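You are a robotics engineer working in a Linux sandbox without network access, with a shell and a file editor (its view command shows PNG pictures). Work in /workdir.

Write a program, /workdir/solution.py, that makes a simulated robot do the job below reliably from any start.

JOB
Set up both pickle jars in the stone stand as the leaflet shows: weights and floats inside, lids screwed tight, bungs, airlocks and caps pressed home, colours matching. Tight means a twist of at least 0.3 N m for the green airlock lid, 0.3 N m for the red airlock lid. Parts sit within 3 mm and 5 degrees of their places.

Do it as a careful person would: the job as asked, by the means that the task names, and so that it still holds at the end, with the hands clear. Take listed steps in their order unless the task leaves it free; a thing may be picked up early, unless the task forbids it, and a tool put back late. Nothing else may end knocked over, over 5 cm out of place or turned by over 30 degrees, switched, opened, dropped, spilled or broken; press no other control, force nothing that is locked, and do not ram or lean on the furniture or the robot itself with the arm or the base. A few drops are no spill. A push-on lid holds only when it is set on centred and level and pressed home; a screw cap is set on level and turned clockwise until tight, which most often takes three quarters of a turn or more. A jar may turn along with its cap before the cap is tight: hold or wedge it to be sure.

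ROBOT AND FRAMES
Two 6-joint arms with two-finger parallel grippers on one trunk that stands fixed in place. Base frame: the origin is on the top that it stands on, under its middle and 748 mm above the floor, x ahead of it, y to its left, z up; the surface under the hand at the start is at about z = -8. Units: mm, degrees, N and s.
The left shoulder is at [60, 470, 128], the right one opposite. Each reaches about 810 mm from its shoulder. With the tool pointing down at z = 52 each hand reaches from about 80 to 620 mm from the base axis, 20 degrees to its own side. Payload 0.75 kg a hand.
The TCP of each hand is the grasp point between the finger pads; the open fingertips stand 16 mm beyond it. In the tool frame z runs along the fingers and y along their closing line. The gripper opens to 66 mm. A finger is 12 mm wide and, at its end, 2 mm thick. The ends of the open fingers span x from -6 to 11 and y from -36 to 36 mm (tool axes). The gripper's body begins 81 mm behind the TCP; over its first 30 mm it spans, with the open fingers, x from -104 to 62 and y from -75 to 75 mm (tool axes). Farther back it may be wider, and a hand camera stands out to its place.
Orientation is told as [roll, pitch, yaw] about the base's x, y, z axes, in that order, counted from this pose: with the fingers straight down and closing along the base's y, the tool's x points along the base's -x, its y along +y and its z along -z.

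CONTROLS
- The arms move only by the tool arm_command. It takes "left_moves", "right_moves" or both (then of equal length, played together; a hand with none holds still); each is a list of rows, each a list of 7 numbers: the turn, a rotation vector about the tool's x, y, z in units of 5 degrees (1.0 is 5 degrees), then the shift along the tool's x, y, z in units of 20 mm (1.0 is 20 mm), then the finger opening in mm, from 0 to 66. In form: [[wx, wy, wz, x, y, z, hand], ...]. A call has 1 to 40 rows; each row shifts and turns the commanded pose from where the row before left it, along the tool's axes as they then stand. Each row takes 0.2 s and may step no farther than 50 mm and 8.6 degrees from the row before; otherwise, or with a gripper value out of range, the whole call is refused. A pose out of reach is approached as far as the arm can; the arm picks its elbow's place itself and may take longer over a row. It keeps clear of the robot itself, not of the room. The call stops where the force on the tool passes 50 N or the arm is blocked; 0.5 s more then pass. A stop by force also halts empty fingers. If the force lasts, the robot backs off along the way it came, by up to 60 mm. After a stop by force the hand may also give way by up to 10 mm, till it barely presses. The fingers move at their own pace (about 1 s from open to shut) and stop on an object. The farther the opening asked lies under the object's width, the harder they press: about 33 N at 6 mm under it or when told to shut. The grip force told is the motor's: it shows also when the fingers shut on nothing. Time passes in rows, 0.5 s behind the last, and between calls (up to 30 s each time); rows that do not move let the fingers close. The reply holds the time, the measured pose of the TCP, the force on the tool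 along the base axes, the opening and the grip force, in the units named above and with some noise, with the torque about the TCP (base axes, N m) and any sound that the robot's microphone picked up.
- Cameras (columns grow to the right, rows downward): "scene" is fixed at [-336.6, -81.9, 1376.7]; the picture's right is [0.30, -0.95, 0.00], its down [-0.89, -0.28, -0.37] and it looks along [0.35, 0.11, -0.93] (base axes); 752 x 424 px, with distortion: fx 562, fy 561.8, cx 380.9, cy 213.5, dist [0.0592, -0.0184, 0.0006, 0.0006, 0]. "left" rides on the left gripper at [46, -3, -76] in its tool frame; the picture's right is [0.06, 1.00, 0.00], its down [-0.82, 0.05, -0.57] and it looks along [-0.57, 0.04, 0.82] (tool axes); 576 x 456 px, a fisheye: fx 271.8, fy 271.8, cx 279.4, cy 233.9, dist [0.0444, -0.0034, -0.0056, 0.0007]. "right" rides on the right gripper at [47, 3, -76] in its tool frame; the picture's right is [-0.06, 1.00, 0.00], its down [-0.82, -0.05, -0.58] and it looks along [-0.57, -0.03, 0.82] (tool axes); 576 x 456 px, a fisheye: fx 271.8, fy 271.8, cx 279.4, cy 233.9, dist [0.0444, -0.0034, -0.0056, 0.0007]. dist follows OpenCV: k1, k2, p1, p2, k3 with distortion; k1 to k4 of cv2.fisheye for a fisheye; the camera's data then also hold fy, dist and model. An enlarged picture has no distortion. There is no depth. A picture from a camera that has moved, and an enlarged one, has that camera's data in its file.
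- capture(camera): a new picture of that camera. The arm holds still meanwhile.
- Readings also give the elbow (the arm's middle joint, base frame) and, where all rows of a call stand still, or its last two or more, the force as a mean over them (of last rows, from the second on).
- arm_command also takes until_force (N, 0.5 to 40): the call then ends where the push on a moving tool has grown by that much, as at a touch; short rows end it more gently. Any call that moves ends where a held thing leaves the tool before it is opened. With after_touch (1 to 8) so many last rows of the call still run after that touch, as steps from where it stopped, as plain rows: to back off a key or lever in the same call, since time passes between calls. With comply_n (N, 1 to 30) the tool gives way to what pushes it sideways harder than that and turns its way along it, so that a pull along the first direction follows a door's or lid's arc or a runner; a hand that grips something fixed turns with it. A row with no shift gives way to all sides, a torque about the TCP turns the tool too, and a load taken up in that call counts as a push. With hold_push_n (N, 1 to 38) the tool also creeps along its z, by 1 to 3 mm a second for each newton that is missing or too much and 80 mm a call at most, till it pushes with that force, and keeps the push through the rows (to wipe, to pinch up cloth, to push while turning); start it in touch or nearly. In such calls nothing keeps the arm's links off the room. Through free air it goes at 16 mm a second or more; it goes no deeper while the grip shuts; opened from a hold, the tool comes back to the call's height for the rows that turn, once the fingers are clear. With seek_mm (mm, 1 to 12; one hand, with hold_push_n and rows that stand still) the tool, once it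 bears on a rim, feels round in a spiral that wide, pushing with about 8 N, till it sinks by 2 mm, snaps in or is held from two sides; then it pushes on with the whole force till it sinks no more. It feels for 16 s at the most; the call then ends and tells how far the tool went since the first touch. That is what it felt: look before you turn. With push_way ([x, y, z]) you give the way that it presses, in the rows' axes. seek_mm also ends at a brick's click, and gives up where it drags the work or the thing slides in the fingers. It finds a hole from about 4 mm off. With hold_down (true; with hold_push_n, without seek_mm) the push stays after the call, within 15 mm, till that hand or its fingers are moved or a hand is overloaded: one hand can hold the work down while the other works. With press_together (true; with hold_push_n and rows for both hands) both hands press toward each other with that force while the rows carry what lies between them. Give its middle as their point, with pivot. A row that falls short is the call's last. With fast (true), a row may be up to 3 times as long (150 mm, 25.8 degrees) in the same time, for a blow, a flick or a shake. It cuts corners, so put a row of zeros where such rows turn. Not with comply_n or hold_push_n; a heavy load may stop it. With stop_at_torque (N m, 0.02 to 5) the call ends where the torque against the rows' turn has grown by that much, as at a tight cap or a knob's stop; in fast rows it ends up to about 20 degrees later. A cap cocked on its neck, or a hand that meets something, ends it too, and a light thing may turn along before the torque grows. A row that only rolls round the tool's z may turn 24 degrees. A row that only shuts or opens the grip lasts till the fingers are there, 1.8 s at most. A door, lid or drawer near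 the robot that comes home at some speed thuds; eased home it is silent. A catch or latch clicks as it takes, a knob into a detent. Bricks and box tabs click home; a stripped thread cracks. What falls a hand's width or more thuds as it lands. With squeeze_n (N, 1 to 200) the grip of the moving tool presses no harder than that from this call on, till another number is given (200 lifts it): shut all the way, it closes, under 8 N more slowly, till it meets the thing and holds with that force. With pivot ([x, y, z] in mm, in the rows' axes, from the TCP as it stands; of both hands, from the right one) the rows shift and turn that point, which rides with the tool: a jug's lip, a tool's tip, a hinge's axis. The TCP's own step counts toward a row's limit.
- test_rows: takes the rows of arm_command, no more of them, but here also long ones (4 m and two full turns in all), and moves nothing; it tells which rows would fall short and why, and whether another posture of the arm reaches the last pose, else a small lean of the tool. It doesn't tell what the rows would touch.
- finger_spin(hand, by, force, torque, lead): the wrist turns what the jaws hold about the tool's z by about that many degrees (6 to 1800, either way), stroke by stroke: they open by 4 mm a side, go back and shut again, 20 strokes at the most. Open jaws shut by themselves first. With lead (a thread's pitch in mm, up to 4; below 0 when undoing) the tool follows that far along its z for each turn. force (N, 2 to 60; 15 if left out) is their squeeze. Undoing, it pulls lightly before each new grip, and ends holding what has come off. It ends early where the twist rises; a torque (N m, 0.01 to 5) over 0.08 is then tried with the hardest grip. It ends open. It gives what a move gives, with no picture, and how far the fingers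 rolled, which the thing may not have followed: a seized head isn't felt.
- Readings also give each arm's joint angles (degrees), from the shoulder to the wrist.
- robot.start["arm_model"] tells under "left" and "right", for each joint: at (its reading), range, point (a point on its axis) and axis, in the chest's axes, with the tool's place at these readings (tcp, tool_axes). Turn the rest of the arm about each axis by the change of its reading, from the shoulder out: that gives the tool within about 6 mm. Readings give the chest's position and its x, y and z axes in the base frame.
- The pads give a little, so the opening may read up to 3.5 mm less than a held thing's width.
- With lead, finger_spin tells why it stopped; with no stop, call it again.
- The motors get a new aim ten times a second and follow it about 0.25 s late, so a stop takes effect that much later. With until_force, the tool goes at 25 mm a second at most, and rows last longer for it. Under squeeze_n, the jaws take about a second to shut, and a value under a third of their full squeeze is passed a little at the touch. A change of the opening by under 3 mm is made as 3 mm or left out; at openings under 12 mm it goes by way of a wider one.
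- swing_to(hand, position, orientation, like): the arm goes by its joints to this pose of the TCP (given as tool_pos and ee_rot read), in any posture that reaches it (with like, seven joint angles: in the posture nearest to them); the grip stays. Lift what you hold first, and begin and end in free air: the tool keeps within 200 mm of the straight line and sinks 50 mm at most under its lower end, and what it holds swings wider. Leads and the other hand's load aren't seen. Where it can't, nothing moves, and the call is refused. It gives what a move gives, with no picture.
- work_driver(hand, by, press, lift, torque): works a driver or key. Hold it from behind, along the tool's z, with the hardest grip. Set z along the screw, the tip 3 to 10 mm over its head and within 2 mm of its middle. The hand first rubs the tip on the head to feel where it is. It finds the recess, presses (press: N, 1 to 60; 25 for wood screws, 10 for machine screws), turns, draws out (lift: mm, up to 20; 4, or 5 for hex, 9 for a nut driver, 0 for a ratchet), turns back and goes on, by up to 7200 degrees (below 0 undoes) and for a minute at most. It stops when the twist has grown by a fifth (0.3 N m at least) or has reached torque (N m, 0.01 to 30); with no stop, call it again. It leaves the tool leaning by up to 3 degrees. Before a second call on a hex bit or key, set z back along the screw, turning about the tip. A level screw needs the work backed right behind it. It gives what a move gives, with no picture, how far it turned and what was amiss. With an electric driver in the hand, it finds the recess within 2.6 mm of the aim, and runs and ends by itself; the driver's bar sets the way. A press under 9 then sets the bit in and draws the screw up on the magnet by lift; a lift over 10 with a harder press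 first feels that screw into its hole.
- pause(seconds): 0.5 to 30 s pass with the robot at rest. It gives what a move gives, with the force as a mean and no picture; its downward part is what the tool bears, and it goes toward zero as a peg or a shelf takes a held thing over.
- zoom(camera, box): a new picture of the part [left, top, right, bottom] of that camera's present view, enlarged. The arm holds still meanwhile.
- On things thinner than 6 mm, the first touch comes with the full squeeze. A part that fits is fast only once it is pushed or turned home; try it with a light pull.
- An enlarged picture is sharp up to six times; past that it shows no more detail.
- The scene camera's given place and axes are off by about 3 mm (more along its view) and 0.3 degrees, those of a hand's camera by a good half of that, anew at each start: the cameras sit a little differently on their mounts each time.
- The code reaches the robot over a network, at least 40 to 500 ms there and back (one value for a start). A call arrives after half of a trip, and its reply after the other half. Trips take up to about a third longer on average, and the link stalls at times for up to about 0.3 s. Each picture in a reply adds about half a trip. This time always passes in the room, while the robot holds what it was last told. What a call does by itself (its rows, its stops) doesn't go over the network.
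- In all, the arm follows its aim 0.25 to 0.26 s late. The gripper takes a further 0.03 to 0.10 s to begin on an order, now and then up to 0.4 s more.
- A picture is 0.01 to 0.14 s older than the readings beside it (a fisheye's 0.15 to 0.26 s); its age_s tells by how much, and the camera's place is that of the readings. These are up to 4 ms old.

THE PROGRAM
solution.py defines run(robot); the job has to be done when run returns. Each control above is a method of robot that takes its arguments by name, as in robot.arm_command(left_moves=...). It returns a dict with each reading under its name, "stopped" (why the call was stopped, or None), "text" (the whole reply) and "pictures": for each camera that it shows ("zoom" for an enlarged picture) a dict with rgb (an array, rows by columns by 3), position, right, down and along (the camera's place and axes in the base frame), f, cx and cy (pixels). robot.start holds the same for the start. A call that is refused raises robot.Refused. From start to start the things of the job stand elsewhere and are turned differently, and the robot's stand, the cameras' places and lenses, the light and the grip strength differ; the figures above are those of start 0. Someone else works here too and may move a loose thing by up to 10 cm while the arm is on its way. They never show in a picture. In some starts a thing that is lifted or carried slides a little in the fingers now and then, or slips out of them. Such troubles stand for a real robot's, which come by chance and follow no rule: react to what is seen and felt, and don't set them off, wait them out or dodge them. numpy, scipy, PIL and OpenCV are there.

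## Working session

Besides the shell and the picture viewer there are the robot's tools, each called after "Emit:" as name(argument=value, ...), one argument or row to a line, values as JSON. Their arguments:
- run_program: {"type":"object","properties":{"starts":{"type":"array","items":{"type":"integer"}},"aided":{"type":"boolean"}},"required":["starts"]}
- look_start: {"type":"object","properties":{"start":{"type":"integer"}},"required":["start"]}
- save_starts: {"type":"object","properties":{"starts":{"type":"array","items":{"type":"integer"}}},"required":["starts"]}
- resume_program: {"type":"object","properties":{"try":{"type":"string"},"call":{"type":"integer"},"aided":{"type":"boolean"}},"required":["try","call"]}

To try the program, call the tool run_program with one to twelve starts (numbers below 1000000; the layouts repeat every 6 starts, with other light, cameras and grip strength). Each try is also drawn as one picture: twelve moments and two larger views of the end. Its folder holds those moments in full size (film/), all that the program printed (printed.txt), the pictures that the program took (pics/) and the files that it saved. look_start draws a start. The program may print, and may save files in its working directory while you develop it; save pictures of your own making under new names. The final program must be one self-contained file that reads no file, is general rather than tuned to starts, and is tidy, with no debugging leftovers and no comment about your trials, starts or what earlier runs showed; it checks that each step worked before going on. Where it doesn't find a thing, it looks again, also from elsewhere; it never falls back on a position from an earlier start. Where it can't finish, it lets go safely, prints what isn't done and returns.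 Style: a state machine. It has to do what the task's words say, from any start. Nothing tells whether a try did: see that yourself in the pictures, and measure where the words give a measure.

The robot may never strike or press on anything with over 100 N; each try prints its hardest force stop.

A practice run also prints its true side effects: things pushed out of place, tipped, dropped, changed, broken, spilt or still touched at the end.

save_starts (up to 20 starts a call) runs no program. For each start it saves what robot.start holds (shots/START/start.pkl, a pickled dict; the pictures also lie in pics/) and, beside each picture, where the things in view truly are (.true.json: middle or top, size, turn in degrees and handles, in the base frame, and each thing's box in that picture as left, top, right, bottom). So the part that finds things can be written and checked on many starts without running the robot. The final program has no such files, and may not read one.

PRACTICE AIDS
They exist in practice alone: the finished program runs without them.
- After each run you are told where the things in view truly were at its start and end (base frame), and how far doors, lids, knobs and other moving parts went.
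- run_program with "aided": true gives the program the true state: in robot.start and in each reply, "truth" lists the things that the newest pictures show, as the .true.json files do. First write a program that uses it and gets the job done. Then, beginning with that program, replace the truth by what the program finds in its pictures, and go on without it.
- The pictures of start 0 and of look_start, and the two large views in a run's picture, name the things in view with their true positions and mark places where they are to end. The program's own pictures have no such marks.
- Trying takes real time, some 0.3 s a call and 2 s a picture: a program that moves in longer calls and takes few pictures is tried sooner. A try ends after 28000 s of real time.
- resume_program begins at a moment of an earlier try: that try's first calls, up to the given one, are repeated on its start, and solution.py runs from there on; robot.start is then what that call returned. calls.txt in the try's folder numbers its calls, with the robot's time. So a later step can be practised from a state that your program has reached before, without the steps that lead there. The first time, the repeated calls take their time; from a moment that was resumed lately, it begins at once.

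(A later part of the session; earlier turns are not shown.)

```bash
cd /workdir && ls && ls src my && wc -l src/*.py
```

```text
my
pics
runs
shots
solution.py
src
start0
my:
ba0.py
ba1.py
base.py
build.sh
col.pkl
col.py
devhead.py
dv.py
e1.py
e2.py
e3.py
e4.py
e5.py
e6.py
e7.py
e8.py
e9.py
fcal.py
fing.py
fing2.py
fr.py
full.py
kin.py
kin2.py
kq.py
lay.py
lib6.py
m.png
m2.png
mont.py
n.sh
sheet.py
sheet0.png
sheet1.png
sheet2.png
t.py
t2.py
t3.py
vis.py

src:
a_head.py
b_vision.py
c_world.py
d_arm.py
e_room.py
f_job.py
   96 src/a_head.py
  339 src/b_vision.py
  326 src/c_world.py
  138 src/d_arm.py
   69 src/e_room.py
  423 src/f_job.py
 1391 total
```

```bash
cd /workdir && cat src/a_head.py src/b_vision.py
```

```text
"""Sets up two pickle jars in the stone stand, as the leaflet shows.

The arms' readings are off by millimetres and degrees, so all aiming is done with the hand
cameras. The known edges of every part are fitted to each picture, and one Kalman filter
turns these fits into the places of the parts and the errors of both arms. A state machine
then takes each part through find, pick, carry, fit and check, in the leaflet's order.

Units are mm, degrees (radians inside the filter), N and s. Poses are 4 x 4 matrices.
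"""
import collections
import functools
import itertools

import cv2
import numpy as np
from scipy.spatial import ConvexHull
from scipy.spatial.transform import Rotation

DEG = np.pi / 180


# ---------------------------------------------------------------------------- poses

def frame(position=(0, 0, 0), turn=(0, 0, 0)):
    """The pose with this position and rotation vector."""
    pose = np.eye(4)
    pose[:3, :3] = cv2.Rodrigues(np.asarray(turn, float))[0]
    pose[:3, 3] = position
    return pose


def nudge(twist):
    """The pose for a shift (first three numbers) and a turn (last three)."""
    return frame(twist[:3], twist[3:])


def inverse(pose):
    out = np.eye(4)
    out[:3, :3] = pose[:3, :3].T
    out[:3, 3] = -pose[:3, 3] @ pose[:3, :3]
    return out


def between(a, b):
    """The twist, in a's axes, that nudges pose a to pose b."""
    step = inverse(a) @ b
    return np.r_[step[:3, 3], Rotation.from_matrix(step[:3, :3]).as_rotvec()]


def carry(pose, points):
    return np.asarray(points, float) @ pose[:3, :3].T + pose[:3, 3]


def upright(position, yaw=0.0):
    return frame(position, (0, 0, yaw * DEG))


DOWN = frame(turn=(0, np.pi, 0))


def pointing_down(position, yaw):
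    return upright(position, yaw) @ DOWN


def yaw_of(pose):
    return np.arctan2(-pose[0, 1], pose[1, 1]) / DEG


def tilt_of(pose):
    return np.arccos(min(abs(pose[2, 2]), 1)) / DEG


def lifted(pose, height):
    return frame((0, 0, height)) @ pose


def wrap(angle, period=360):
    return (angle + period / 2) % period - period / 2


def unit(vectors):
    return vectors / (np.linalg.norm(vectors, axis=-1, keepdims=True) + 1e-12)


def slopes(pose_of, x, indices):
    """How pose_of(x) moves, as a twist in its own axes, with each of these entries of x."""
    back = inverse(pose_of(x))
    out = np.zeros((6, len(x)))
    for i in indices:
        moved = x.copy()
        moved[i] += 1e-5
        step = back @ pose_of(moved)
        out[:, i] = np.r_[step[:3, 3], step[2, 1], step[0, 2], step[1, 0]] / 1e-5
    return out


# ---------------------------------------------------------------------------- pictures

class View:
    """One picture of a hand camera, with its lens and the arm's joint angles."""

    def __init__(self, picture, arm, joints):
        self.arm, self.joints = arm, joints
        self.focal = np.array([picture['f'], picture.get('fy', picture['f'])])
        self.centre = np.array([picture['cx'], picture['cy']])
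        self.fisheye = picture['dist'] if picture.get('model') == 'fisheye' else None
        self.size = np.array(picture['rgb'].shape[1::-1])
        self.rgb = cv2.GaussianBlur(picture['rgb'].astype(np.float32), (0, 0), 0.8)
        self._tensors = {}

    def project(self, points):
        """Pixels of points given in the camera's frame."""
        across, depth = points[..., :2], points[..., 2:]
        if self.fisheye is None:
            return across / np.maximum(depth, 1e-3) * self.focal + self.centre
        radius = np.linalg.norm(across, axis=-1, keepdims=True) + 1e-9
        angle = np.minimum(np.arctan2(radius, depth), 1.3)
        bent = angle * np.polyval([*self.fisheye[::-1], 1], angle ** 2)
        return across * bent / radius * self.focal + self.centre

    def flow(self, pose, points):
        """Pixel motion (n x 2 x 6) of a thing's points for a twist of the thing."""
        here = self.project(carry(pose, points))
        shift = np.stack([self.project(carry(pose, points + 0.01 * axis)) - here
                          for axis in np.eye(3)], -1) / 0.01
        return np.concatenate([shift, np.cross(points[:, None], shift)], -1)

    def shows(self, pixels, margin=4):
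        inside = np.all((pixels > margin) & (pixels < self.size - 1 - margin), axis=-1)
        if self.fisheye is not None:
            inside &= np.linalg.norm(pixels - self.centre, axis=-1) < 1.03 * self.focal[0]
        return inside

    def sample(self, pixels):
        """Colours at a two-dimensional array of pixels."""
        return cv2.remap(self.rgb, pixels.astype(np.float32), None, cv2.INTER_CUBIC,
                         borderMode=cv2.BORDER_REPLICATE)

    def nearest(self, image, pixels):
        index = np.clip(np.rint(pixels), 0, self.size - 1).astype(np.int32)
        return image[index[..., 1], index[..., 0]]

    def edgeness(self, pixels, normals, faint, blur=1):
        """From 0 to 1: how clearly an edge with this normal runs through each pixel."""
        if blur not in self._tensors:
            image = cv2.GaussianBlur(self.rgb, (0, 0), 0.7 * blur)
            gx, gy = (cv2.Sobel(image, -1, *order, scale=blur ** 0.5 / 8)
                      for order in ((1, 0), (0, 1)))
            self._tensors[blur] = np.dstack([(a * b).sum(2)
                                             for a, b in ((gx, gx), (gx, gy), (gy, gy))])
        xx, xy, yy = np.moveaxis(self.nearest(self._tensors[blur], pixels), -1, 0)
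        nx, ny = np.moveaxis(normals.astype(np.float32), -1, 0)
        across = xx * nx * nx + 2 * xy * nx * ny + yy * ny * ny
        excess = np.maximum(np.sqrt(abs(across)) - 2 * np.sqrt(abs(xx + yy - across)), 0)
        return excess / (excess + faint)

    def edge_offsets(self, pixels, normals, reach, faint):
        """Distance along each normal to the likeliest edge, and that edge's weight."""
        steps = np.arange(-reach - 1, reach + 1.01, 0.5)
        line = pixels[:, None] + steps[:, None] * normals[:, None]
        side = (normals[:, ::-1] * (1, -1))[:, None]
        profile = sum(self.sample(line + k * side) for k in (-2, 0, 2)) / 3
        slope = np.linalg.norm(profile[:, 2:] - profile[:, :-2], axis=2)
        before, here, after = slope[:, :-2], slope[:, 1:-1], slope[:, 2:]
        merit = np.sqrt(here) * np.exp(-(steps[2:-2] / reach) ** 2)
        merit[(here < before) | (here <= after)] = 0
        best = np.arange(len(pixels)), merit.argmax(1)
        bend = np.minimum(before[best] - 2 * here[best] + after[best], -1e-6)
        offsets = steps[2:-2][best[1]] + np.clip((before - after)[best] / bend / 4, -0.5, 0.5)
        clarity = self.edgeness(pixels + offsets[:, None] * normals, normals, faint)
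        return offsets, clarity * (merit[best] > 0)


def tint(rgb):
    """Logarithms of red and of blue over green."""
    logs = np.log(np.maximum(rgb, 0) + 8)
    return logs[..., 0] - logs[..., 1], logs[..., 2] - logs[..., 1]


def has_colour(rgb, colour):
    red, blue = tint(rgb)
    if colour == 'green':
        return (red < -0.24) & (blue < -0.22)
    if colour == 'red':
        return (red > 0.4) & (blue > -0.45)
    if colour == 'tomato':
        return (red < 0.15) & (blue < -0.36)
    if colour == 'pepper':
        return red > 0.28
    return (abs(red) < 0.22) & (blue > -0.27) & (rgb[..., 1] > 50)


def likeness(rgb, colour):
    """From 0 to 1 for each pixel. Pickles behind glass are told from the wood around them."""
    like = has_colour(rgb, colour).astype(np.float32)
    if colour in ('tomato', 'pepper'):
        red, blue = tint(rgb)
        wood = np.median(np.r_[red[(blue < -0.15) & (rgb[..., 1] > 50)], 0.2])
        like *= np.clip((red - wood) / (0.6 if colour == 'pepper' else -0.25), 0, 1)
    return like


# ---------------------------------------------------------------------------- shapes

def circle(radius, count=96):
    angles = np.arange(count) * 2 * np.pi / count
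    return radius * np.c_[np.cos(angles), np.sin(angles)]


def rounded_square(half, corner):
    arc = circle(corner, 40)
    return arc + (half - corner) * np.sign(arc + 1e-6 * arc[:, ::-1] * (-1, 1))


def loop(outline, height):
    points = np.c_[outline, np.full(len(outline), height)]
    return np.vstack([points, points[:1]])


def rectangle(middle, half_x, half_y, height):
    """Four lines that stop short of the corners."""
    corners = loop(np.array([(1, 1), (-1, 1), (-1, -1), (1, -1)]) * (half_x, half_y)
                   + (middle, 0), height)
    return [np.array([a + 4 * unit(b - a), b - 4 * unit(b - a)])
            for a, b in zip(corners, corners[1:])]


class Shape:
    """What a thing looks like, about the middle of its foot.

    lines: sharp edges; walls: (outline, low, high), seen by their silhouettes;
    tubes: (inner radius, outer radius, low, high) and hull: what hides other things;
    face: points that show its colour; faint: the contrast to expect of its edges.
    """

    def __init__(self, lines, walls=(), tubes=(), hull=None, face=(), faint=3.0):
        self.lines, self.walls, self.tubes = lines, walls, tubes
        self.planes = None if hull is None else ConvexHull(hull).equations
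        self.face, self.faint = np.array(face, float), faint
        corners = np.vstack(lines)
        self.height = corners[:, 2].max()
        self.radius = np.linalg.norm(corners[:, :2], axis=1).max()

    def edges(self, eye, spacing):
        """Points on the edges as seen from eye, their directions and their lines' numbers."""
        lines = list(self.lines)
        for outline, low, high in self.walls:
            rays = outline - eye[:2]
            if np.linalg.norm(eye[:2]) > 1.1 * np.linalg.norm(outline, axis=1).max():
                bearing = (rays @ (eye[1], -eye[0])) / (rays @ -eye[:2])
                lines += [np.array([(*outline[k], low + 1), (*outline[k], high - 1)])
                          for k in (bearing.argmin(), bearing.argmax())]
        points, ways, numbers = [], [], []
        for number, line in enumerate(lines):
            along = np.r_[0, np.linalg.norm(np.diff(line, axis=0), axis=1).cumsum()]
            count = int(np.clip(along[-1] / spacing, 2, 64))
            marks = (np.arange(count) + 0.5) / count * along[-1]
            behind, ahead = (np.stack([np.interp(marks + d, along, c) for c in line.T], 1)
                             for d in (-0.3, 0.3))
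            points.append((behind + ahead) / 2)
            ways.append(unit(ahead - behind))
            numbers += [number] * count
        return np.vstack(points), np.vstack(ways), np.array(numbers)

    def hides(self, points, eye, margin):
        """Whether the thing, grown by margin, lies between eye and each point."""
        rays = eye - points
        hidden = np.zeros(len(points), bool)
        for inner, outer, low, high in self.tubes:
            ends = (np.array([[low - margin], [high + margin]]) - points[:, 2]) / (rays[:, 2] + 1e-9)
            first, last = np.clip(np.sort(ends, axis=0), 0, 1)
            closest = -(points * rays)[:, :2].sum(1) / ((rays[:, :2] ** 2).sum(1) + 1e-9)
            near, a, b = (np.linalg.norm((points + t[:, None] * rays)[:, :2], axis=1)
                          for t in (np.clip(closest, first, last), first, last))
            hidden |= (last > first) & (near < outer + margin) & (np.maximum(a, b) > inner - margin)
        if self.planes is not None:
            outside = points @ self.planes[:, :3].T + self.planes[:, 3] - margin
            rate = rays @ self.planes[:, :3].T + 1e-9
            first = np.where(rate < 0, -outside / rate, 0).max(1)
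            hidden |= np.where(rate > 0, -outside / rate, 1).min(1) > np.maximum(first, 0)
        return hidden


def turned_shape(rings, tubes, face, **looks):
    """A round thing: its rings and those of its face are (radius, height)."""
    return Shape([loop(circle(r), z) for r, z in rings],
                 [(circle(outer), low, high) for _, outer, low, high in tubes if high - low > 6],
                 tubes, face=np.vstack([loop(circle(r, 10), z)[:-1] for r, z in face]), **looks)


POCKET_PITCH, POCKET_FLOOR, STAND_HEIGHT, BOARD = 52, 12, 34, 10
JAR_BODY = rounded_square(29.1, 13.3)

SHAPES = {
    'stand': Shape(
        rectangle(0, 97.7, 45.5, STAND_HEIGHT) + rectangle(POCKET_PITCH, 30.8, 30.8, STAND_HEIGHT)
        + rectangle(-POCKET_PITCH, 30.8, 30.8, STAND_HEIGHT),
        hull=list(itertools.product((-97, 97), (-45, 45), (0, STAND_HEIGHT))),
        face=[(x, y, STAND_HEIGHT) for x in (-90, -45, 0, 45, 90) for y in (-38, 38)]),
    'jar': Shape(
        [loop(circle(25.1), 132), loop(circle(21.9), 132), loop(JAR_BODY, 104.5), loop(JAR_BODY, 0)],
        [(JAR_BODY, 8, 104)], hull=np.vstack([loop(JAR_BODY[::3], z) for z in (0, 103.5)]),
        face=[(x, y, z) for x in (-11, 11) for y in (-11, 11) for z in (40, 65, 90)],
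        faint=1.2),
    'weight': turned_shape([(19, 11.3), (5, 26)], [(0, 19, 0, 11.3), (0, 6.5, 11.3, 24.5)],
                           [(13, 11.3)], faint=2.0),
    'lid': turned_shape([(29, 18), (29, 0), (14, 22), (9.4, 22)],
                        [(9.4, 29, 0, 18), (9.4, 14, 18, 22)], [(22, 18)]),
    'bung': turned_shape([(12.5, 19), (4.75, 17.9), (12.5, 7)], [(4.75, 12.5, 7, 19)], [(9, 19)]),
    'airlock': turned_shape([(16.5, 73), (14.1, 73), (16.5, 20), (3.4, 64)],
                            [(14.1, 16.5, 20, 73)], [(2, 64), (9, 64), (15, 73)], faint=2.0),
    'float': turned_shape([(9, 34), (11, 32), (11, 0)], [(0, 11, 0, 32)], [(5, 34)], faint=2.0),
    'cap': turned_shape([(17.5, 12), (19.5, 10), (19.5, 0)], [(0, 19.5, 0, 10)],
                        [(2, 12), (9, 12), (14, 12)]),
}

# One finger in the tool's axes; y counts outward from the plane of its tip.
FINGER_EDGES = np.array([[(8, 0, 15.8), (0, -0.1, 15.9)], [(-0.6, -0.2, 13.7), (-18.9, 4.2, -43.4)],
                         [(10, 0.8, 14.3), (17.2, 9.7, -16.4)]])
FINGER_HULL = np.array([(9.5, 0, 16), (-0.5, 0, 16), (9.5, 2, 16), (-0.5, 2, 16), (-26, 6.4, -60),
                        (18, 4, -30), (20.5, 15.9, -30), (22, 45, -55), (-24, 45, -60)])
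FINGERS = {side: Shape(FINGER_EDGES * (1, side, 1), hull=FINGER_HULL * (1, side, 1))
           for side in (-1, 1)}
OPEN_JAWS = Shape([(line + (0, 33, 0)) * (1, side, 1) for side in (-1, 1) for line in FINGER_EDGES])
POST = turned_shape([(50, 80)], [(0, 50, -10, 80), (0, 32, 80, 900)], [(40, 80)])


# ---------------------------------------------------------------------------- fitting

class Fit:
    """Fits the edges of a shape to a picture.

    pose is where the shape is expected in the camera's frame, spread the covariance of a
    twist from there, and screens are the (shape, pose) of whatever may hide it.
    """

    def __init__(self, view, shape, pose, spread, screens):
        self.view, self.shape, self.expected, self.screens = view, shape, pose, screens
        self.spread = spread + np.diag([0.1 ** 2] * 3 + [(0.15 * DEG) ** 2] * 3)
        self.twist, self.support = np.zeros(6), 0.0
        self.pixel = np.linalg.norm(pose[:3, 3]) / view.focal[0]
        self.choose_points()

    @property
    def pose(self):
        return self.expected @ nudge(self.twist)

    def in_sight(self, points):
        seen = carry(self.pose, points)
        visible = self.view.shows(self.view.project(seen))
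        for shape, pose in self.screens:
            back = inverse(pose)
            visible &= ~shape.hides(carry(back, seen), back[:3, 3], 0.5 + 2 * self.pixel)
        return visible

    def choose_points(self):
        eye = inverse(self.pose)[:3, 3]
        points, ways, numbers = self.shape.edges(eye, 4 * self.pixel)
        open_to_eye = ~self.shape.hides(points, eye, -0.3)
        keep = open_to_eye & self.in_sight(points)
        self.points, self.ways, self.numbers = points[keep], ways[keep], numbers[keep]
        self.share = keep.sum() / max(open_to_eye.sum(), 1) if keep.sum() >= 12 else 0.0

    def linearise(self):
        self.pixels = self.view.project(carry(self.pose, self.points))
        self.flow = self.view.flow(self.pose, self.points)
        self.normals = unit(np.einsum('nij,nj->ni', self.flow[..., :3], self.ways))[:, ::-1] * (1, -1)
        self.gain = np.einsum('ni,nij->nj', self.normals, self.flow)

    def scan(self):
        """Tries a grid of twists, coarse to fine, along the ways that change the picture most."""
        self.linearise()
        root = np.linalg.cholesky(self.spread)
        power, ways = np.linalg.eigh(root.T @ self.gain.T @ self.gain @ root / len(self.points))
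        sigma = np.sqrt(np.maximum(power, 1e-9))
        reach, middles = 3.5 * sigma, [np.zeros(6)]
        thin = slice(None, None, len(self.points) // 120 + 1)
        flow = (self.flow[thin] @ root @ ways / sigma).astype(np.float32)
        while reach.max() > 1.5:
            step = 1.0
            while np.prod(2 * np.floor(reach / step) + 1) * len(middles) > 12000:
                step *= 1.25
            axes = [np.arange(-n, n + 1) * step for n in np.floor(reach / step)]
            grid = np.stack(np.meshgrid(*axes), -1).reshape(-1, 6)
            grid = np.vstack([grid + middle for middle in middles])
            pixels = self.pixels[thin] + np.einsum('nij,gj->gni', flow, grid.astype(np.float32))
            score = self.view.edgeness(pixels, self.normals[thin], self.shape.faint,
                                       int(np.ceil(step / 1.6))).mean(1)
            score -= 0.004 * ((grid / sigma) ** 2).sum(1)
            middles = grid[np.argsort(-score)[:1 if step == 1 else 12]]
            reach = np.minimum(reach, step)
        self.twist = root @ ways @ (middles[0] / sigma)

    def refine(self, reach):
        """Moves the edges onto the picture's; each line may lie a little off as a whole."""
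        self.linearise()
        offsets, weights = self.view.edge_offsets(self.pixels, self.normals, reach, self.shape.faint)
        design = np.c_[self.gain, self.numbers[:, None] == np.unique(self.numbers)]
        wanted = offsets + self.gain @ self.twist
        stiffness = np.eye(design.shape[1]) / (0.25 ** 2 + (0.12 / self.pixel) ** 2)
        stiffness[:6, :6] = np.linalg.inv(self.spread)
        left = offsets
        for _ in range(4):
            agreement = weights / (1 + (left / (0.4 * reach)) ** 2) ** 2
            weighted = design.T * agreement / 0.6 ** 2
            normal = weighted @ design + stiffness
            solution = np.linalg.solve(normal, weighted @ wanted)
            left = wanted - design @ solution
        self.twist, self.remaining = solution[:6], np.linalg.inv(normal)[:6, :6]
        self.support = np.mean(np.minimum(2 * weights, 1) * (abs(left) < 0.9))
        self.surprise = np.sqrt(self.twist @ stiffness[:6, :6] @ self.twist)

    def run(self):
        """Returns the fit itself, or None where too little of the shape is in sight."""
        for stage in (self.scan, *(functools.partial(self.refine, r) for r in (3.5, 2.5, 2))):
            if self.share < 0.2:
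                return None
            stage()
            self.choose_points()
        return self

    def face_colours(self):
        face = self.shape.face[self.in_sight(self.shape.face)]
        return self.view.nearest(self.view.rgb, self.view.project(carry(self.pose, face)))

    def colour_share(self, colour):
        colours = self.face_colours()
        return has_colour(colours, colour).mean() if len(colours) else 1.0

    def mottle(self):
        """How unevenly bright the face is."""
        colours = self.face_colours()
        return np.log(colours.sum(1) + 24).std() if len(colours) else 0.0
```

```bash
cd /workdir && cat src/c_world.py
```

```text
# ---------------------------------------------------------------------------- estimation

def variances(shift, rise, tilt, turn):
    """Covariance of a twist: sideways and upward in mm, tilt and turn in degrees."""
    return np.diag(np.square([shift, shift, rise, tilt * DEG, tilt * DEG, turn * DEG]))


class Belief:
    """Mean and covariance of everything that is estimated."""

    def __init__(self):
        self.x, self.cov = np.zeros(0), np.zeros((0, 0))

    def add(self, sigmas):
        indices = np.arange(len(sigmas)) + len(self.x)
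        self.x = np.r_[self.x, np.zeros(len(sigmas))]
        self.cov = np.pad(self.cov, (0, len(sigmas)))
        self.cov[indices, indices] = np.square(sigmas)
        return indices

    def replace(self, indices, rows, noise):
        """The errors of these entries become rows @ (all errors) plus noise."""
        cross = rows @ self.cov
        cross[:, indices] = cross @ rows.T + noise
        self.cov[indices], self.cov[:, indices] = cross, cross.T

    def absorb(self, pose_of, rows, fit):
        gain = self.cov @ rows.T @ np.linalg.inv(fit.spread)
        target = fit.expected @ nudge(rows @ gain @ fit.twist)
        self.x = self.x + gain @ fit.twist
        self.x += gain @ between(pose_of(self.x), target)
        self.cov -= gain @ (fit.spread - fit.remaining) @ gain.T
        self.cov = (self.cov + self.cov.T) / 2


class Linkage:
    """One arm's chain of joints, with the errors that its readings don't show."""

    JOINTS = [0, 1, 3, 4, 5, 6]
    OFFSET, GAIN, SAG = slice(0, 6), slice(6, 12), slice(12, 14)
    LINKS, LOCAL, MOUNT = slice(14, 44), slice(44, 50), slice(50, 56)
    LOCAL_NOISE = variances(0.9, 0.9, 0.2, 0.15)

    def __init__(self, start, side, belief):
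        model, chest = start['arm_model'][side], np.array(start['chest position'])
        self.zero, self.limits, axes, points = (np.array(model[key], float)[self.JOINTS]
                                                for key in ('at', 'range', 'axis', 'point'))
        self.zero, self.limits = self.zero * DEG, self.limits * DEG
        self.axes, self.points = unit(axes), points + chest
        self.tool_at_zero = frame(model['tcp'] + chest,
                                  Rotation.from_matrix(np.transpose(model['tool_axes'])).as_rotvec())
        self.lens = inverse(read_pose(start, side)) @ camera_pose(start['pictures'][side])
        self.belief, self.last_look = belief, self.zero
        self.indices = belief.add(np.r_[
            [3 * DEG] * 6, [1 * DEG] * 6, [1 * DEG] * 2, [4] * 3, [1 * DEG] * 3,
            ([1] * 3 + [0.3 * DEG] * 3) * 4, np.diag(self.LOCAL_NOISE) ** 0.5,
            [1.3, 1.3, 1.8], [0.2 * DEG] * 3])

    def chain(self, joints, x=None):
        """The pose of each joint's link and of the tool: as read, or with the errors in x."""
        error = np.zeros(len(self.indices)) if x is None else x[self.indices]
        angles = (joints - self.zero) * (1 + error[self.GAIN]) + error[self.OFFSET]
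        angles[1:3] += error[self.SAG] * np.sin([joints[1], joints[1] + joints[2]])
        flaws = np.r_[error[self.LINKS], error[self.LOCAL]].reshape(6, 6)
        pose, links, previous = np.eye(4), [], np.zeros(3)
        for axis, point, angle, flaw in zip(self.axes, self.points, angles, flaws):
            pose = pose @ frame(point - previous + flaw[:3], flaw[3:]) @ frame(turn=axis * angle)
            links.append(pose)
            previous = point
        return links, pose @ frame(-previous) @ self.tool_at_zero

    def tool(self, joints, x=None):
        return self.chain(joints, x)[1]

    def mount(self, x):
        return self.lens @ nudge(x[self.indices[self.MOUNT]])

    def solve(self, goal, joints, x=None, tip=None):
        """The joint angles near the given ones that put the tool at goal.

        With tip, a point of the tool, the wrist stays as it is and only that point is placed.
        """
        used, offset = (6, np.eye(4)) if tip is None else (3, frame(tip))
        for _ in range(25):
            links, tool = self.chain(joints, x)
            tool = tool @ offset
            miss = (between(tool, goal @ offset).reshape(2, 3) @ tool[:3, :3].T).ravel()
            axes = np.array([link[:3, :3] @ axis for link, axis in zip(links, self.axes)])
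            levers = tool[:3, 3] - np.array([link[:3, 3] for link in links])
            jacobian = np.c_[np.cross(axes, levers), axes].T
            step = np.pad(np.linalg.solve(jacobian[:used, :used], miss[:used]), (0, 6 - used))
            joints = joints + step * min(1, 0.5 / (abs(step).max() + 1e-12))
            if abs(step).max() < 1e-3:
                break
        return joints

    def forget(self, travel):
        """The local error fades, and a new one grows, as the arm travels this many mm."""
        kept, local = np.exp(-0.5 * (travel / 110) ** 2), self.indices[self.LOCAL]
        self.belief.x[local] *= kept
        self.belief.replace(local, kept * np.eye(len(self.belief.x))[local],
                            (1 - kept ** 2) * self.LOCAL_NOISE)

    def look_from(self, joints):
        self.forget(np.linalg.norm((joints - self.last_look) * (400, 400, 400, 200, 200, 0)))
        self.last_look = joints


def read_pose(reply, side):
    turn = Rotation.from_euler('xyz', reply[side + '_ee_rot'], degrees=True)
    return frame(reply[side + '_tool_pos'], turn.as_rotvec()) @ DOWN


def camera_pose(picture):
    axes = np.transpose([picture[key] for key in ('right', 'down', 'along')])
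    return frame(picture['position'], Rotation.from_matrix(axes).as_rotvec())


class Thing:
    """A part's estimated pose: in the room, or in the tool's frame while an arm holds it."""

    def __init__(self, belief, kind, colour=None):
        self.belief, self.kind, self.colour, self.shape = belief, kind, colour, SHAPES[kind]
        self.indices = belief.add(np.ones(6))
        self.anchor = self.holder = None

    def __str__(self):
        return f'{self.colour} {self.kind}' if self.colour else self.kind

    @property
    def looks(self):
        """The colour that its face shows."""
        if self.kind == 'jar':
            return {'green': 'tomato', 'red': 'pepper'}[self.colour]
        return 'pale' if self.kind in ('stand', 'weight', 'float') else self.colour

    def at(self, x):
        return self.anchor @ nudge(x[self.indices])

    @property
    def pose(self):
        return self.at(self.belief.x)

    @property
    def place(self):
        """The pose in the room, held or not."""
        return self.holder.pose @ self.pose if self.holder else self.pose

    def corners(self, margin):
        size = self.shape.radius + margin
        return carry(self.place, np.vstack([loop(circle(size, 8), z) for z in (0, self.shape.height)]))

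    def define(self, pose_of, noise, holder=None):
        """From now on the thing is at pose_of(state), give or take noise."""
        x = self.belief.x
        anchor, rows = pose_of(x), slopes(pose_of, x, range(len(x)))
        self.belief.replace(self.indices, rows, noise)
        self.anchor, self.holder = anchor, holder
        x[self.indices] = 0

    def loosen(self, noise):
        self.belief.cov[np.ix_(self.indices, self.indices)] += noise


SUPPORT = {'stand': 0.72, 'jar': 0.48, 'weight': 0.55, 'lid': 0.55, 'bung': 0.55, 'airlock': 0.6,
           'float': 0.5, 'cap': 0.6}


class World:
    """All that the robot knows of the room, and how pictures add to it."""

    def __init__(self):
        self.belief, self.things = Belief(), []
        self.table_index = self.belief.add([8])[0]

    def table(self, x):
        return x[self.table_index] - 8

    def new(self, kind, colour=None):
        self.things.append(Thing(self.belief, kind, colour))
        return self.things[-1]

    def camera(self, view, x):
        return view.arm.linkage.tool(view.joints, x) @ view.arm.linkage.mount(x)

    def in_camera(self, view, thing, x):
        if thing.holder is view.arm:
            return inverse(view.arm.linkage.mount(x)) @ thing.at(x)
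        return inverse(self.camera(view, x)) @ thing.at(x)

    def in_view(self, view):
        return [t for t in self.things if t.anchor is not None and t.holder in (None, view.arm)]

    def finger(self, view, side, x):
        return inverse(view.arm.linkage.mount(x)) @ frame((0, side * view.arm.opening / 2, 0))

    def calibrate_mount(self, view):
        """Finds where the camera truly sits on the hand, from the outline of the open fingers."""
        linkage = view.arm.linkage

        def jaws(x):
            return inverse(linkage.mount(x))

        rows = slopes(jaws, self.belief.x, linkage.indices[Linkage.MOUNT])
        fit = Fit(view, OPEN_JAWS, jaws(self.belief.x), rows @ self.belief.cov @ rows.T, []).run()
        if fit is not None and fit.support > 0.7:
            self.belief.absorb(jaws, rows, fit)

    def screens(self, view, thing):
        x = self.belief.x
        return ([(FINGERS[side], self.finger(view, side, x)) for side in FINGERS]
                + [(POST, inverse(self.camera(view, x)))]
                + [(other.shape, self.in_camera(view, other, x))
                   for other in self.in_view(view) if other is not thing])

    def match(self, view, thing, slack=None):
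        """Fits the thing where it is expected, or up to about slack (a covariance) from there."""
        pose_of = functools.partial(self.in_camera, view, thing)
        rows = slopes(pose_of, self.belief.x, np.r_[view.arm.linkage.indices, thing.indices])
        spread = rows @ self.belief.cov @ rows.T
        if slack is not None:
            spread += rows[:, thing.indices] @ slack @ rows[:, thing.indices].T
        fit = Fit(view, thing.shape, pose_of(self.belief.x), spread, self.screens(view, thing))
        return pose_of, rows, fit.run()

    def merit(self, thing, fit):
        """The share of the edges that the picture bears out, or 0 if the fit isn't believable."""
        believable = (fit is not None and fit.support > SUPPORT[thing.kind] and fit.surprise < 5.5
                      and fit.colour_share(thing.looks) > 0.45
                      and (thing.kind != 'cap' or thing.holder or fit.mottle() < 0.1))
        return fit.support if believable else 0.0

    def observe(self, view, thing, slack=None):
        """True if the thing is there, False if it isn't, None if the picture can't tell.

        With slack, it may also have moved by about that much.
        """
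        pose_of, rows, fit = self.match(view, thing)
        if slack is not None and self.merit(thing, fit) < 0.85:
            moved = self.match(view, thing, slack)[2]
            if self.merit(thing, moved) > self.merit(thing, fit) + 0.1:
                thing.loosen(slack)
                fit = moved
        if not self.merit(thing, fit):
            return False if fit is not None and fit.share > 0.45 else None
        self.belief.absorb(pose_of, rows, fit)
        return True

    def landmarks(self, view):
        """The things that stand wholly in the picture."""
        back = inverse(self.camera(view, self.belief.x))
        return [thing for thing in self.in_view(view) if thing.holder is None
                and view.shows(view.project(carry(back, thing.corners(0)))).mean() > 0.6]

    def candidates(self, view, thing, middle, reach, level):
        """Places and yaws within reach of middle where the picture resembles the thing."""
        shape, back = thing.shape, inverse(self.camera(view, self.belief.x))
        ticks = np.arange(-reach, reach, 4.0 if thing.kind in ('stand', 'jar') else 2.0)
        grid = np.stack(np.meshgrid(ticks + middle[0], ticks + middle[1], level), -1).reshape(-1, 3)
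        grid = grid[view.shows(view.project(carry(back, grid + (0, 0, shape.height))), 8)]
        coloured = likeness(view.rgb, thing.looks)
        for other in self.in_view(view):
            if other is not thing and other.kind != 'stand':
                outline = carry(self.in_camera(view, other, self.belief.x), np.vstack(other.shape.lines))
                if outline[:, 2].min() > 10:
                    cv2.fillConvexPoly(coloured, cv2.convexHull(np.int32(view.project(outline))), 0)
        points, ways, numbers = shape.edges(np.array([0, 0, 300.0]), shape.radius / 4)
        top = points[:, 2] > shape.height - 6
        found = []
        for yaw in range(0, 180, 5) if thing.kind == 'stand' else [0]:
            def pixels(places, local):
                return view.project(carry(back, places[:, None] + carry(upright((0, 0, 0), yaw), local)))
            share = view.nearest(coloured, pixels(grid, shape.face)).mean(1)
            likely = share > (0.25 if thing.kind == 'jar' else 0.6)
            places, score = grid[likely], share[likely]
            if thing.kind != 'jar':
                here = pixels(places, points[top])
                normals = unit(pixels(places, (points + ways)[top]) - here)[..., ::-1] * (1, -1)
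                score = view.edgeness(here, normals, shape.faint, 1 + (thing.kind == 'stand')).mean(1)
            found.append(np.c_[places, np.full(len(places), yaw), score])
        found, chosen = np.vstack(found), []
        while len(found) and len(chosen) < 7:
            best = found[found[:, 4].argmax()]
            near = np.linalg.norm(found[:, :2] - best[:2], axis=1) < min(shape.radius, 25)
            if thing.kind == 'jar':
                best = found[near & (found[:, 4] > 0.9 * best[4])].mean(0)
            chosen += [best[:4] + (0, 0, 0, yaw)
                       for yaw in (range(-30, 50, 15) if thing.kind == 'jar' else [0])]
            found = found[~near]
        return chosen

    def put_on_ray(self, view, thing, place, rest, doubt):
        """Stands the thing, rest above the table, where the picture shows this place."""
        height = thing.shape.height * (0.6 if thing.kind == 'jar' else 1)
        camera = self.camera(view, self.belief.x)
        sighted = inverse(camera) @ upright(place[:3] + (0, 0, height), place[3])

        def standing(x):
            camera = self.camera(view, x)
            eye, point = camera[:3, 3], (camera @ sighted)[:3, 3]
            level = self.table(x) + rest + height + x[thing.indices[2]]
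            hit = eye + (point - eye) * (level - eye[2]) / (point[2] - eye[2])
            return upright(hit - (0, 0, height), yaw_of(camera @ sighted))

        self.belief.x[thing.indices] = 0
        self.belief.replace(thing.indices, np.zeros((6, len(self.belief.x))), np.eye(6) * doubt ** 2)
        shift, turn = {'jar': (4, 5), 'stand': (3, 3)}.get(thing.kind, (1.5, 1))
        thing.define(standing, variances(shift, 0.1, 1.5 if thing.kind == 'airlock' else 0.2, turn))

    def find(self, view, thing, middle, reach, rest, doubt=0.3):
        """Searches the picture for the thing, standing rest (give or take doubt) over the table."""
        others = [t.pose[:2, 3] for t in self.in_view(view) if t is not thing and t.holder is None]
        rated = []
        for place in self.candidates(view, thing, middle, reach, self.table(self.belief.x) + rest):
            if all(np.linalg.norm(place[:2] - other) > 22 for other in others):
                self.put_on_ray(view, thing, place, rest, doubt)
                fit = self.match(view, thing)[2]
                if fit is not None and self.merit(thing, fit) * fit.share > SUPPORT[thing.kind]:
                    rated.append((fit.support, len(rated), place))
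        if rated:
            self.put_on_ray(view, thing, max(rated)[2], rest, doubt)
        if not (rated and self.observe(view, thing)):
            thing.anchor = None
        return thing.anchor is not None
```

```bash
cd /workdir && cat src/d_arm.py src/e_room.py
```

```text
# ---------------------------------------------------------------------------- moving

OPEN, FULL_SQUEEZE = 66, 200


class Arm:
    """Moves one hand to true poses, and takes pictures with its camera.

    Friction makes each joint trail its aim. So the aim leads the wanted angle by that joint's
    play, in the way it is to turn, and by a bias that is measured after each free move.
    """

    LEAST_TURN = np.array([0.05, 0.05, 0.05, 0.2, 0.2, 0.2]) * DEG
    STIFFNESS = 350e3  # of a large joint, in N mm a radian

    def __init__(self, robot, side, world):
        self.robot, self.side, self.world = robot, side, world
        self.outward = 1 if side == 'left' else -1
        self.linkage = Linkage(robot.start, side, world.belief)
        self.read(robot.start)
        self.wide_view = View(robot.start['pictures'][side], self, self.joints)
        self.aim, self.grip, self.heard = self.joints, OPEN, ''
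        self.bias, self.lead = np.zeros(6), np.zeros(6)
        self.play = np.array([0.2, 0.7, 0.4, 0.15, 0.2, 0.22]) * DEG

    def read(self, reply):
        rough = np.array(reply[self.side + '_joint angles'])[Linkage.JOINTS] * DEG
        self.joints = self.linkage.solve(read_pose(reply, self.side), rough)
        self.opening = reply[self.side + '_opening']
        self.force = np.array(reply[self.side + '_contact_force'])
        self.torque = np.array(reply[self.side + '_ft_torque'])

    @property
    def pose(self):
        return self.linkage.tool(self.joints, self.world.belief.x)

    def path(self, goals, speed, tip=None):
        """Joint angles, row by row, along straight ways through the goals; it eases in and out."""
        poses, x = [self.pose, *np.reshape(goals, (-1, 4, 4))], self.world.belief.x
        ways = [between(a, b) for a, b in zip(poses, poses[1:])]
        marks = np.cumsum([0] + [max(np.linalg.norm(way[:3]), np.linalg.norm(way[3:]) / DEG * 6, 1e-3)
                                 for way in ways])
        count = int(np.ceil(1.2 * marks[-1] / (speed * 0.2) + 0.5))
        joints = [self.joints]
        for t in np.arange(1, count + 1) / count:
            eased = t - 0.2 * np.sin(2 * np.pi * t) / (2 * np.pi)
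            leg, part = divmod(np.interp(eased * marks[-1] - 1e-6, marks, range(len(marks))), 1)
            joints.append(self.linkage.solve(poses[int(leg)] @ nudge(ways[int(leg)] * part),
                                             joints[-1], x, tip))
        return np.array(joints)

    def lean(self, push):
        """How far the aim has to lie beyond the joints for the tool to press down this hard."""
        links, tool = self.linkage.chain(self.joints)
        levers = [np.cross(link[:3, :3] @ axis, (tool - link)[:3, 3])[2]
                  for link, axis in zip(links[:3], self.linkage.axes)]
        return -push * np.pad(levers, (0, 3)) / self.STIFFNESS

    def follow(self, path, push=None, rest=1, **options):
        """Sends the joints along a path. Returns why the arm stopped early, or None.

        push is the force to end with where the tool is in touch, and None in free air.
        """
        excess, lean = self.aim - self.joints - self.bias - self.lead, self.lean(push or 0)
        moving = np.clip(abs(path[-1] - path[0]) / self.LEAST_TURN - 0.5, 0, 1)
        aims = [self.aim]
        for k in range(1, len(path)):
            lead = moving * np.sign(path[k] - path[k - 1]) * self.play
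            lead[:3] += (1 - moving[:3]) * self.lead[:3]
            if push:
                lead[1:3] = np.clip(lead[1:3] + 2 * lean[1:3], -self.play[1:3], self.play[1:3])
            aims.append(path[k] + self.bias + lead + excess + (lean - excess) * k / (len(path) - 1))
        stopped = self.send(aims, rest, **options)
        if stopped:
            self.aim = self.joints + self.bias + lead
        if push is None:
            lead = np.clip(self.aim - self.joints - self.bias, -self.play, self.play)
            self.bias = self.aim - self.joints - lead
        self.lead = lead
        return stopped

    def send(self, aims, rest, **options):
        poses = [self.linkage.tool(aim) for aim in aims]
        steps = [between(a, b) for a, b in zip(poses, poses[1:])] + [np.zeros(6)] * rest
        rows = np.array([[*step[3:] / DEG / 5, *step[:3] / 20, self.grip] for step in steps])
        for first in range(0, len(rows), 40):
            reply = self.robot.arm_command(**{self.side + '_moves': rows[first:first + 40].tolist()},
                                           **options)
            self.heard += str(reply.get('heard') or '')
            if reply['stopped']:
                break
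        self.read(reply)
        self.aim = aims[-1]
        return reply['stopped']

    def go(self, goals, speed=170, tip=None, **options):
        return self.follow(self.path(goals, speed, tip), **options)

    def set_grip(self, opening, **options):
        self.grip = opening
        self.send([self.aim], 1, **options)

    def offset(self, goal, tip):
        return carry(goal, tip) - carry(self.pose, tip)

    def line_up(self, goal, tip, within=0.6, rise=1.5):
        """Brings a point of the tool to its place at goal. The wrist, which sticks and slips
        most, is left alone once it is nearly right."""
        for _ in range(7):
            off, askew = self.offset(goal, tip), between(self.pose, goal)[3:] / DEG
            if np.linalg.norm(askew[:2]) > 1 or abs(askew[2]) > 1.5:
                self.go(goal, 40)
            elif np.linalg.norm(off[:2]) > within or abs(off[2]) > rise:
                path = self.path(lifted(goal, -off[2] * (abs(off[2]) < 0.6 * rise)), 20, tip)
                wanted = path[-1] - path[0]
                reversing = (wanted * self.lead < 0) & (abs(wanted) > 0.08 * DEG)
                self.follow(path)
                short = np.clip((path[-1] - self.joints) * np.sign(wanted), -0.3 * DEG, 0.3 * DEG)
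                self.play = np.maximum(self.play + 0.25 * reversing * short, 0.05 * DEG)
            else:
                break

    def picture(self, points=None):
        """The camera's whole view, or its part that shows these points of the room, enlarged."""
        if points is None:
            picture = self.robot.capture(camera=self.side)['pictures'][self.side]
        else:
            camera = self.pose @ self.linkage.mount(self.world.belief.x)
            pixels = np.clip(self.wide_view.project(carry(inverse(camera), points)), 0, self.wide_view.size)
            half = np.clip(np.ptp(pixels, axis=0).max() / 2 + 8, 48, 170)
            middle = np.clip((pixels.min(0) + pixels.max(0)) / 2, half, self.wide_view.size - half)
            box = np.r_[middle - half, middle + half].astype(int).tolist()
            picture = self.robot.zoom(camera=self.side, box=box)['pictures']['zoom']
        joints = self.linkage.solve(camera_pose(picture) @ inverse(self.linkage.lens), self.joints)
        self.linkage.look_from(joints)
        return View(picture, self, joints)


# ---------------------------------------------------------------------------- keeping clear

class Route:
    """Plans where one hand, with what it carries, can be without touching anything."""

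    def __init__(self, arm):
        self.arm, self.world = arm, arm.world

    def slabs(self):
        """The hand as boxes in the tool's axes: x from, x to, half width, height over the TCP."""
        jaw = (self.arm.grip or self.arm.opening) / 2
        slabs = [(-8, 14, jaw + 8, -16), (-22, 21, jaw + 18, 12), (-26, 22, jaw + 45, 32),
                 (20, 66, 25, 55), (-104, 62, 75, 78)]
        for load in self.world.things:
            if load.holder is self.arm:
                size = load.shape.radius + 3
                slabs.append((-size, size, size, -load.pose[2, 3]))
        return np.array(slabs, float)

    def obstacles(self, ignored):
        """Upright cylinders: x, y, radius, top."""
        things = [(*t.pose[:2, 3], t.shape.radius, t.pose[2, 3] + t.shape.height)
                  for t in self.world.things
                  if t.anchor is not None and t.holder is None and t not in ignored]
        return np.array(things + [(0, 0, 50, 80), (0, 0, 24, 900)])

    def gaps(self, pose, ignored=()):
        """For each obstacle and slab: the gap sideways, and the TCP height that clears its top."""
        obstacles, slabs = self.obstacles(ignored), self.slabs()
        x, y = ((obstacles[:, :2] - pose[:2, 3]) @ pose[:2, :2]).T[..., None]
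        gaps = np.hypot(np.maximum(np.maximum(slabs[:, 0] - x, x - slabs[:, 1]), 0),
                        np.maximum(abs(y) - slabs[:, 2], 0)) - obstacles[:, 2:3]
        return gaps, obstacles[:, 3:] - slabs[:, 3]

    def room(self, pose, ignored):
        gaps, heights = self.gaps(pose, ignored)
        return np.maximum(gaps, pose[2, 3] - heights).min()

    def free_yaws(self, position, ignored, yaws):
        """How much room the hand has at each yaw; none where the wrist can't take that yaw."""
        rooms = []
        for yaw in yaws:
            way = position[:2] - self.arm.linkage.points[0, :2]
            roll = wrap(yaw - np.arctan2(way[1], way[0]) / DEG, 720)
            rooms.append(self.room(pointing_down(position, yaw), ignored) if abs(roll) < 162 else -99)
        return np.array(rooms)

    def best_yaw(self, position, ignored, yaws=range(-130, 131, 10)):
        """The yaw with enough room that best points the hand's bulk across the table."""
        yaws = np.array(yaws, float)
        merit = np.minimum(self.free_yaws(position, ignored, yaws), 22)
        return yaws[np.argmax(merit - 0.03 * abs(yaws + 90 * self.arm.outward))]

    def travel(self, goal, speed=170):
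        """Goes up, across and down to goal. Returns why the arm stopped early, or None."""
        start = self.arm.pose
        count = int(max(np.linalg.norm((goal - start)[:2, 3]) / 25, abs(yaw_of(goal) - yaw_of(start)) / 15))
        poses, height = [], max(start[2, 3], goal[2, 3])
        for t in np.linspace(0, 1, count + 2):
            pose = pointing_down(start[:3, 3] + t * (goal - start)[:3, 3],
                                 yaw_of(start) + t * (yaw_of(goal) - yaw_of(start)))
            while 0 < t < 1 and self.gaps(pose)[0][-1].min() < 8:
                pose[:2, 3] += 3 * unit(pose[:2, 3])
            gaps, heights = self.gaps(pose)
            height = max(height, *(heights[:-1][gaps[:-1] < 25] + 22), 0)
            poses.append(pose)
        return self.arm.go([lifted(pose, height - pose[2, 3]) for pose in poses] + [goal], speed)
```

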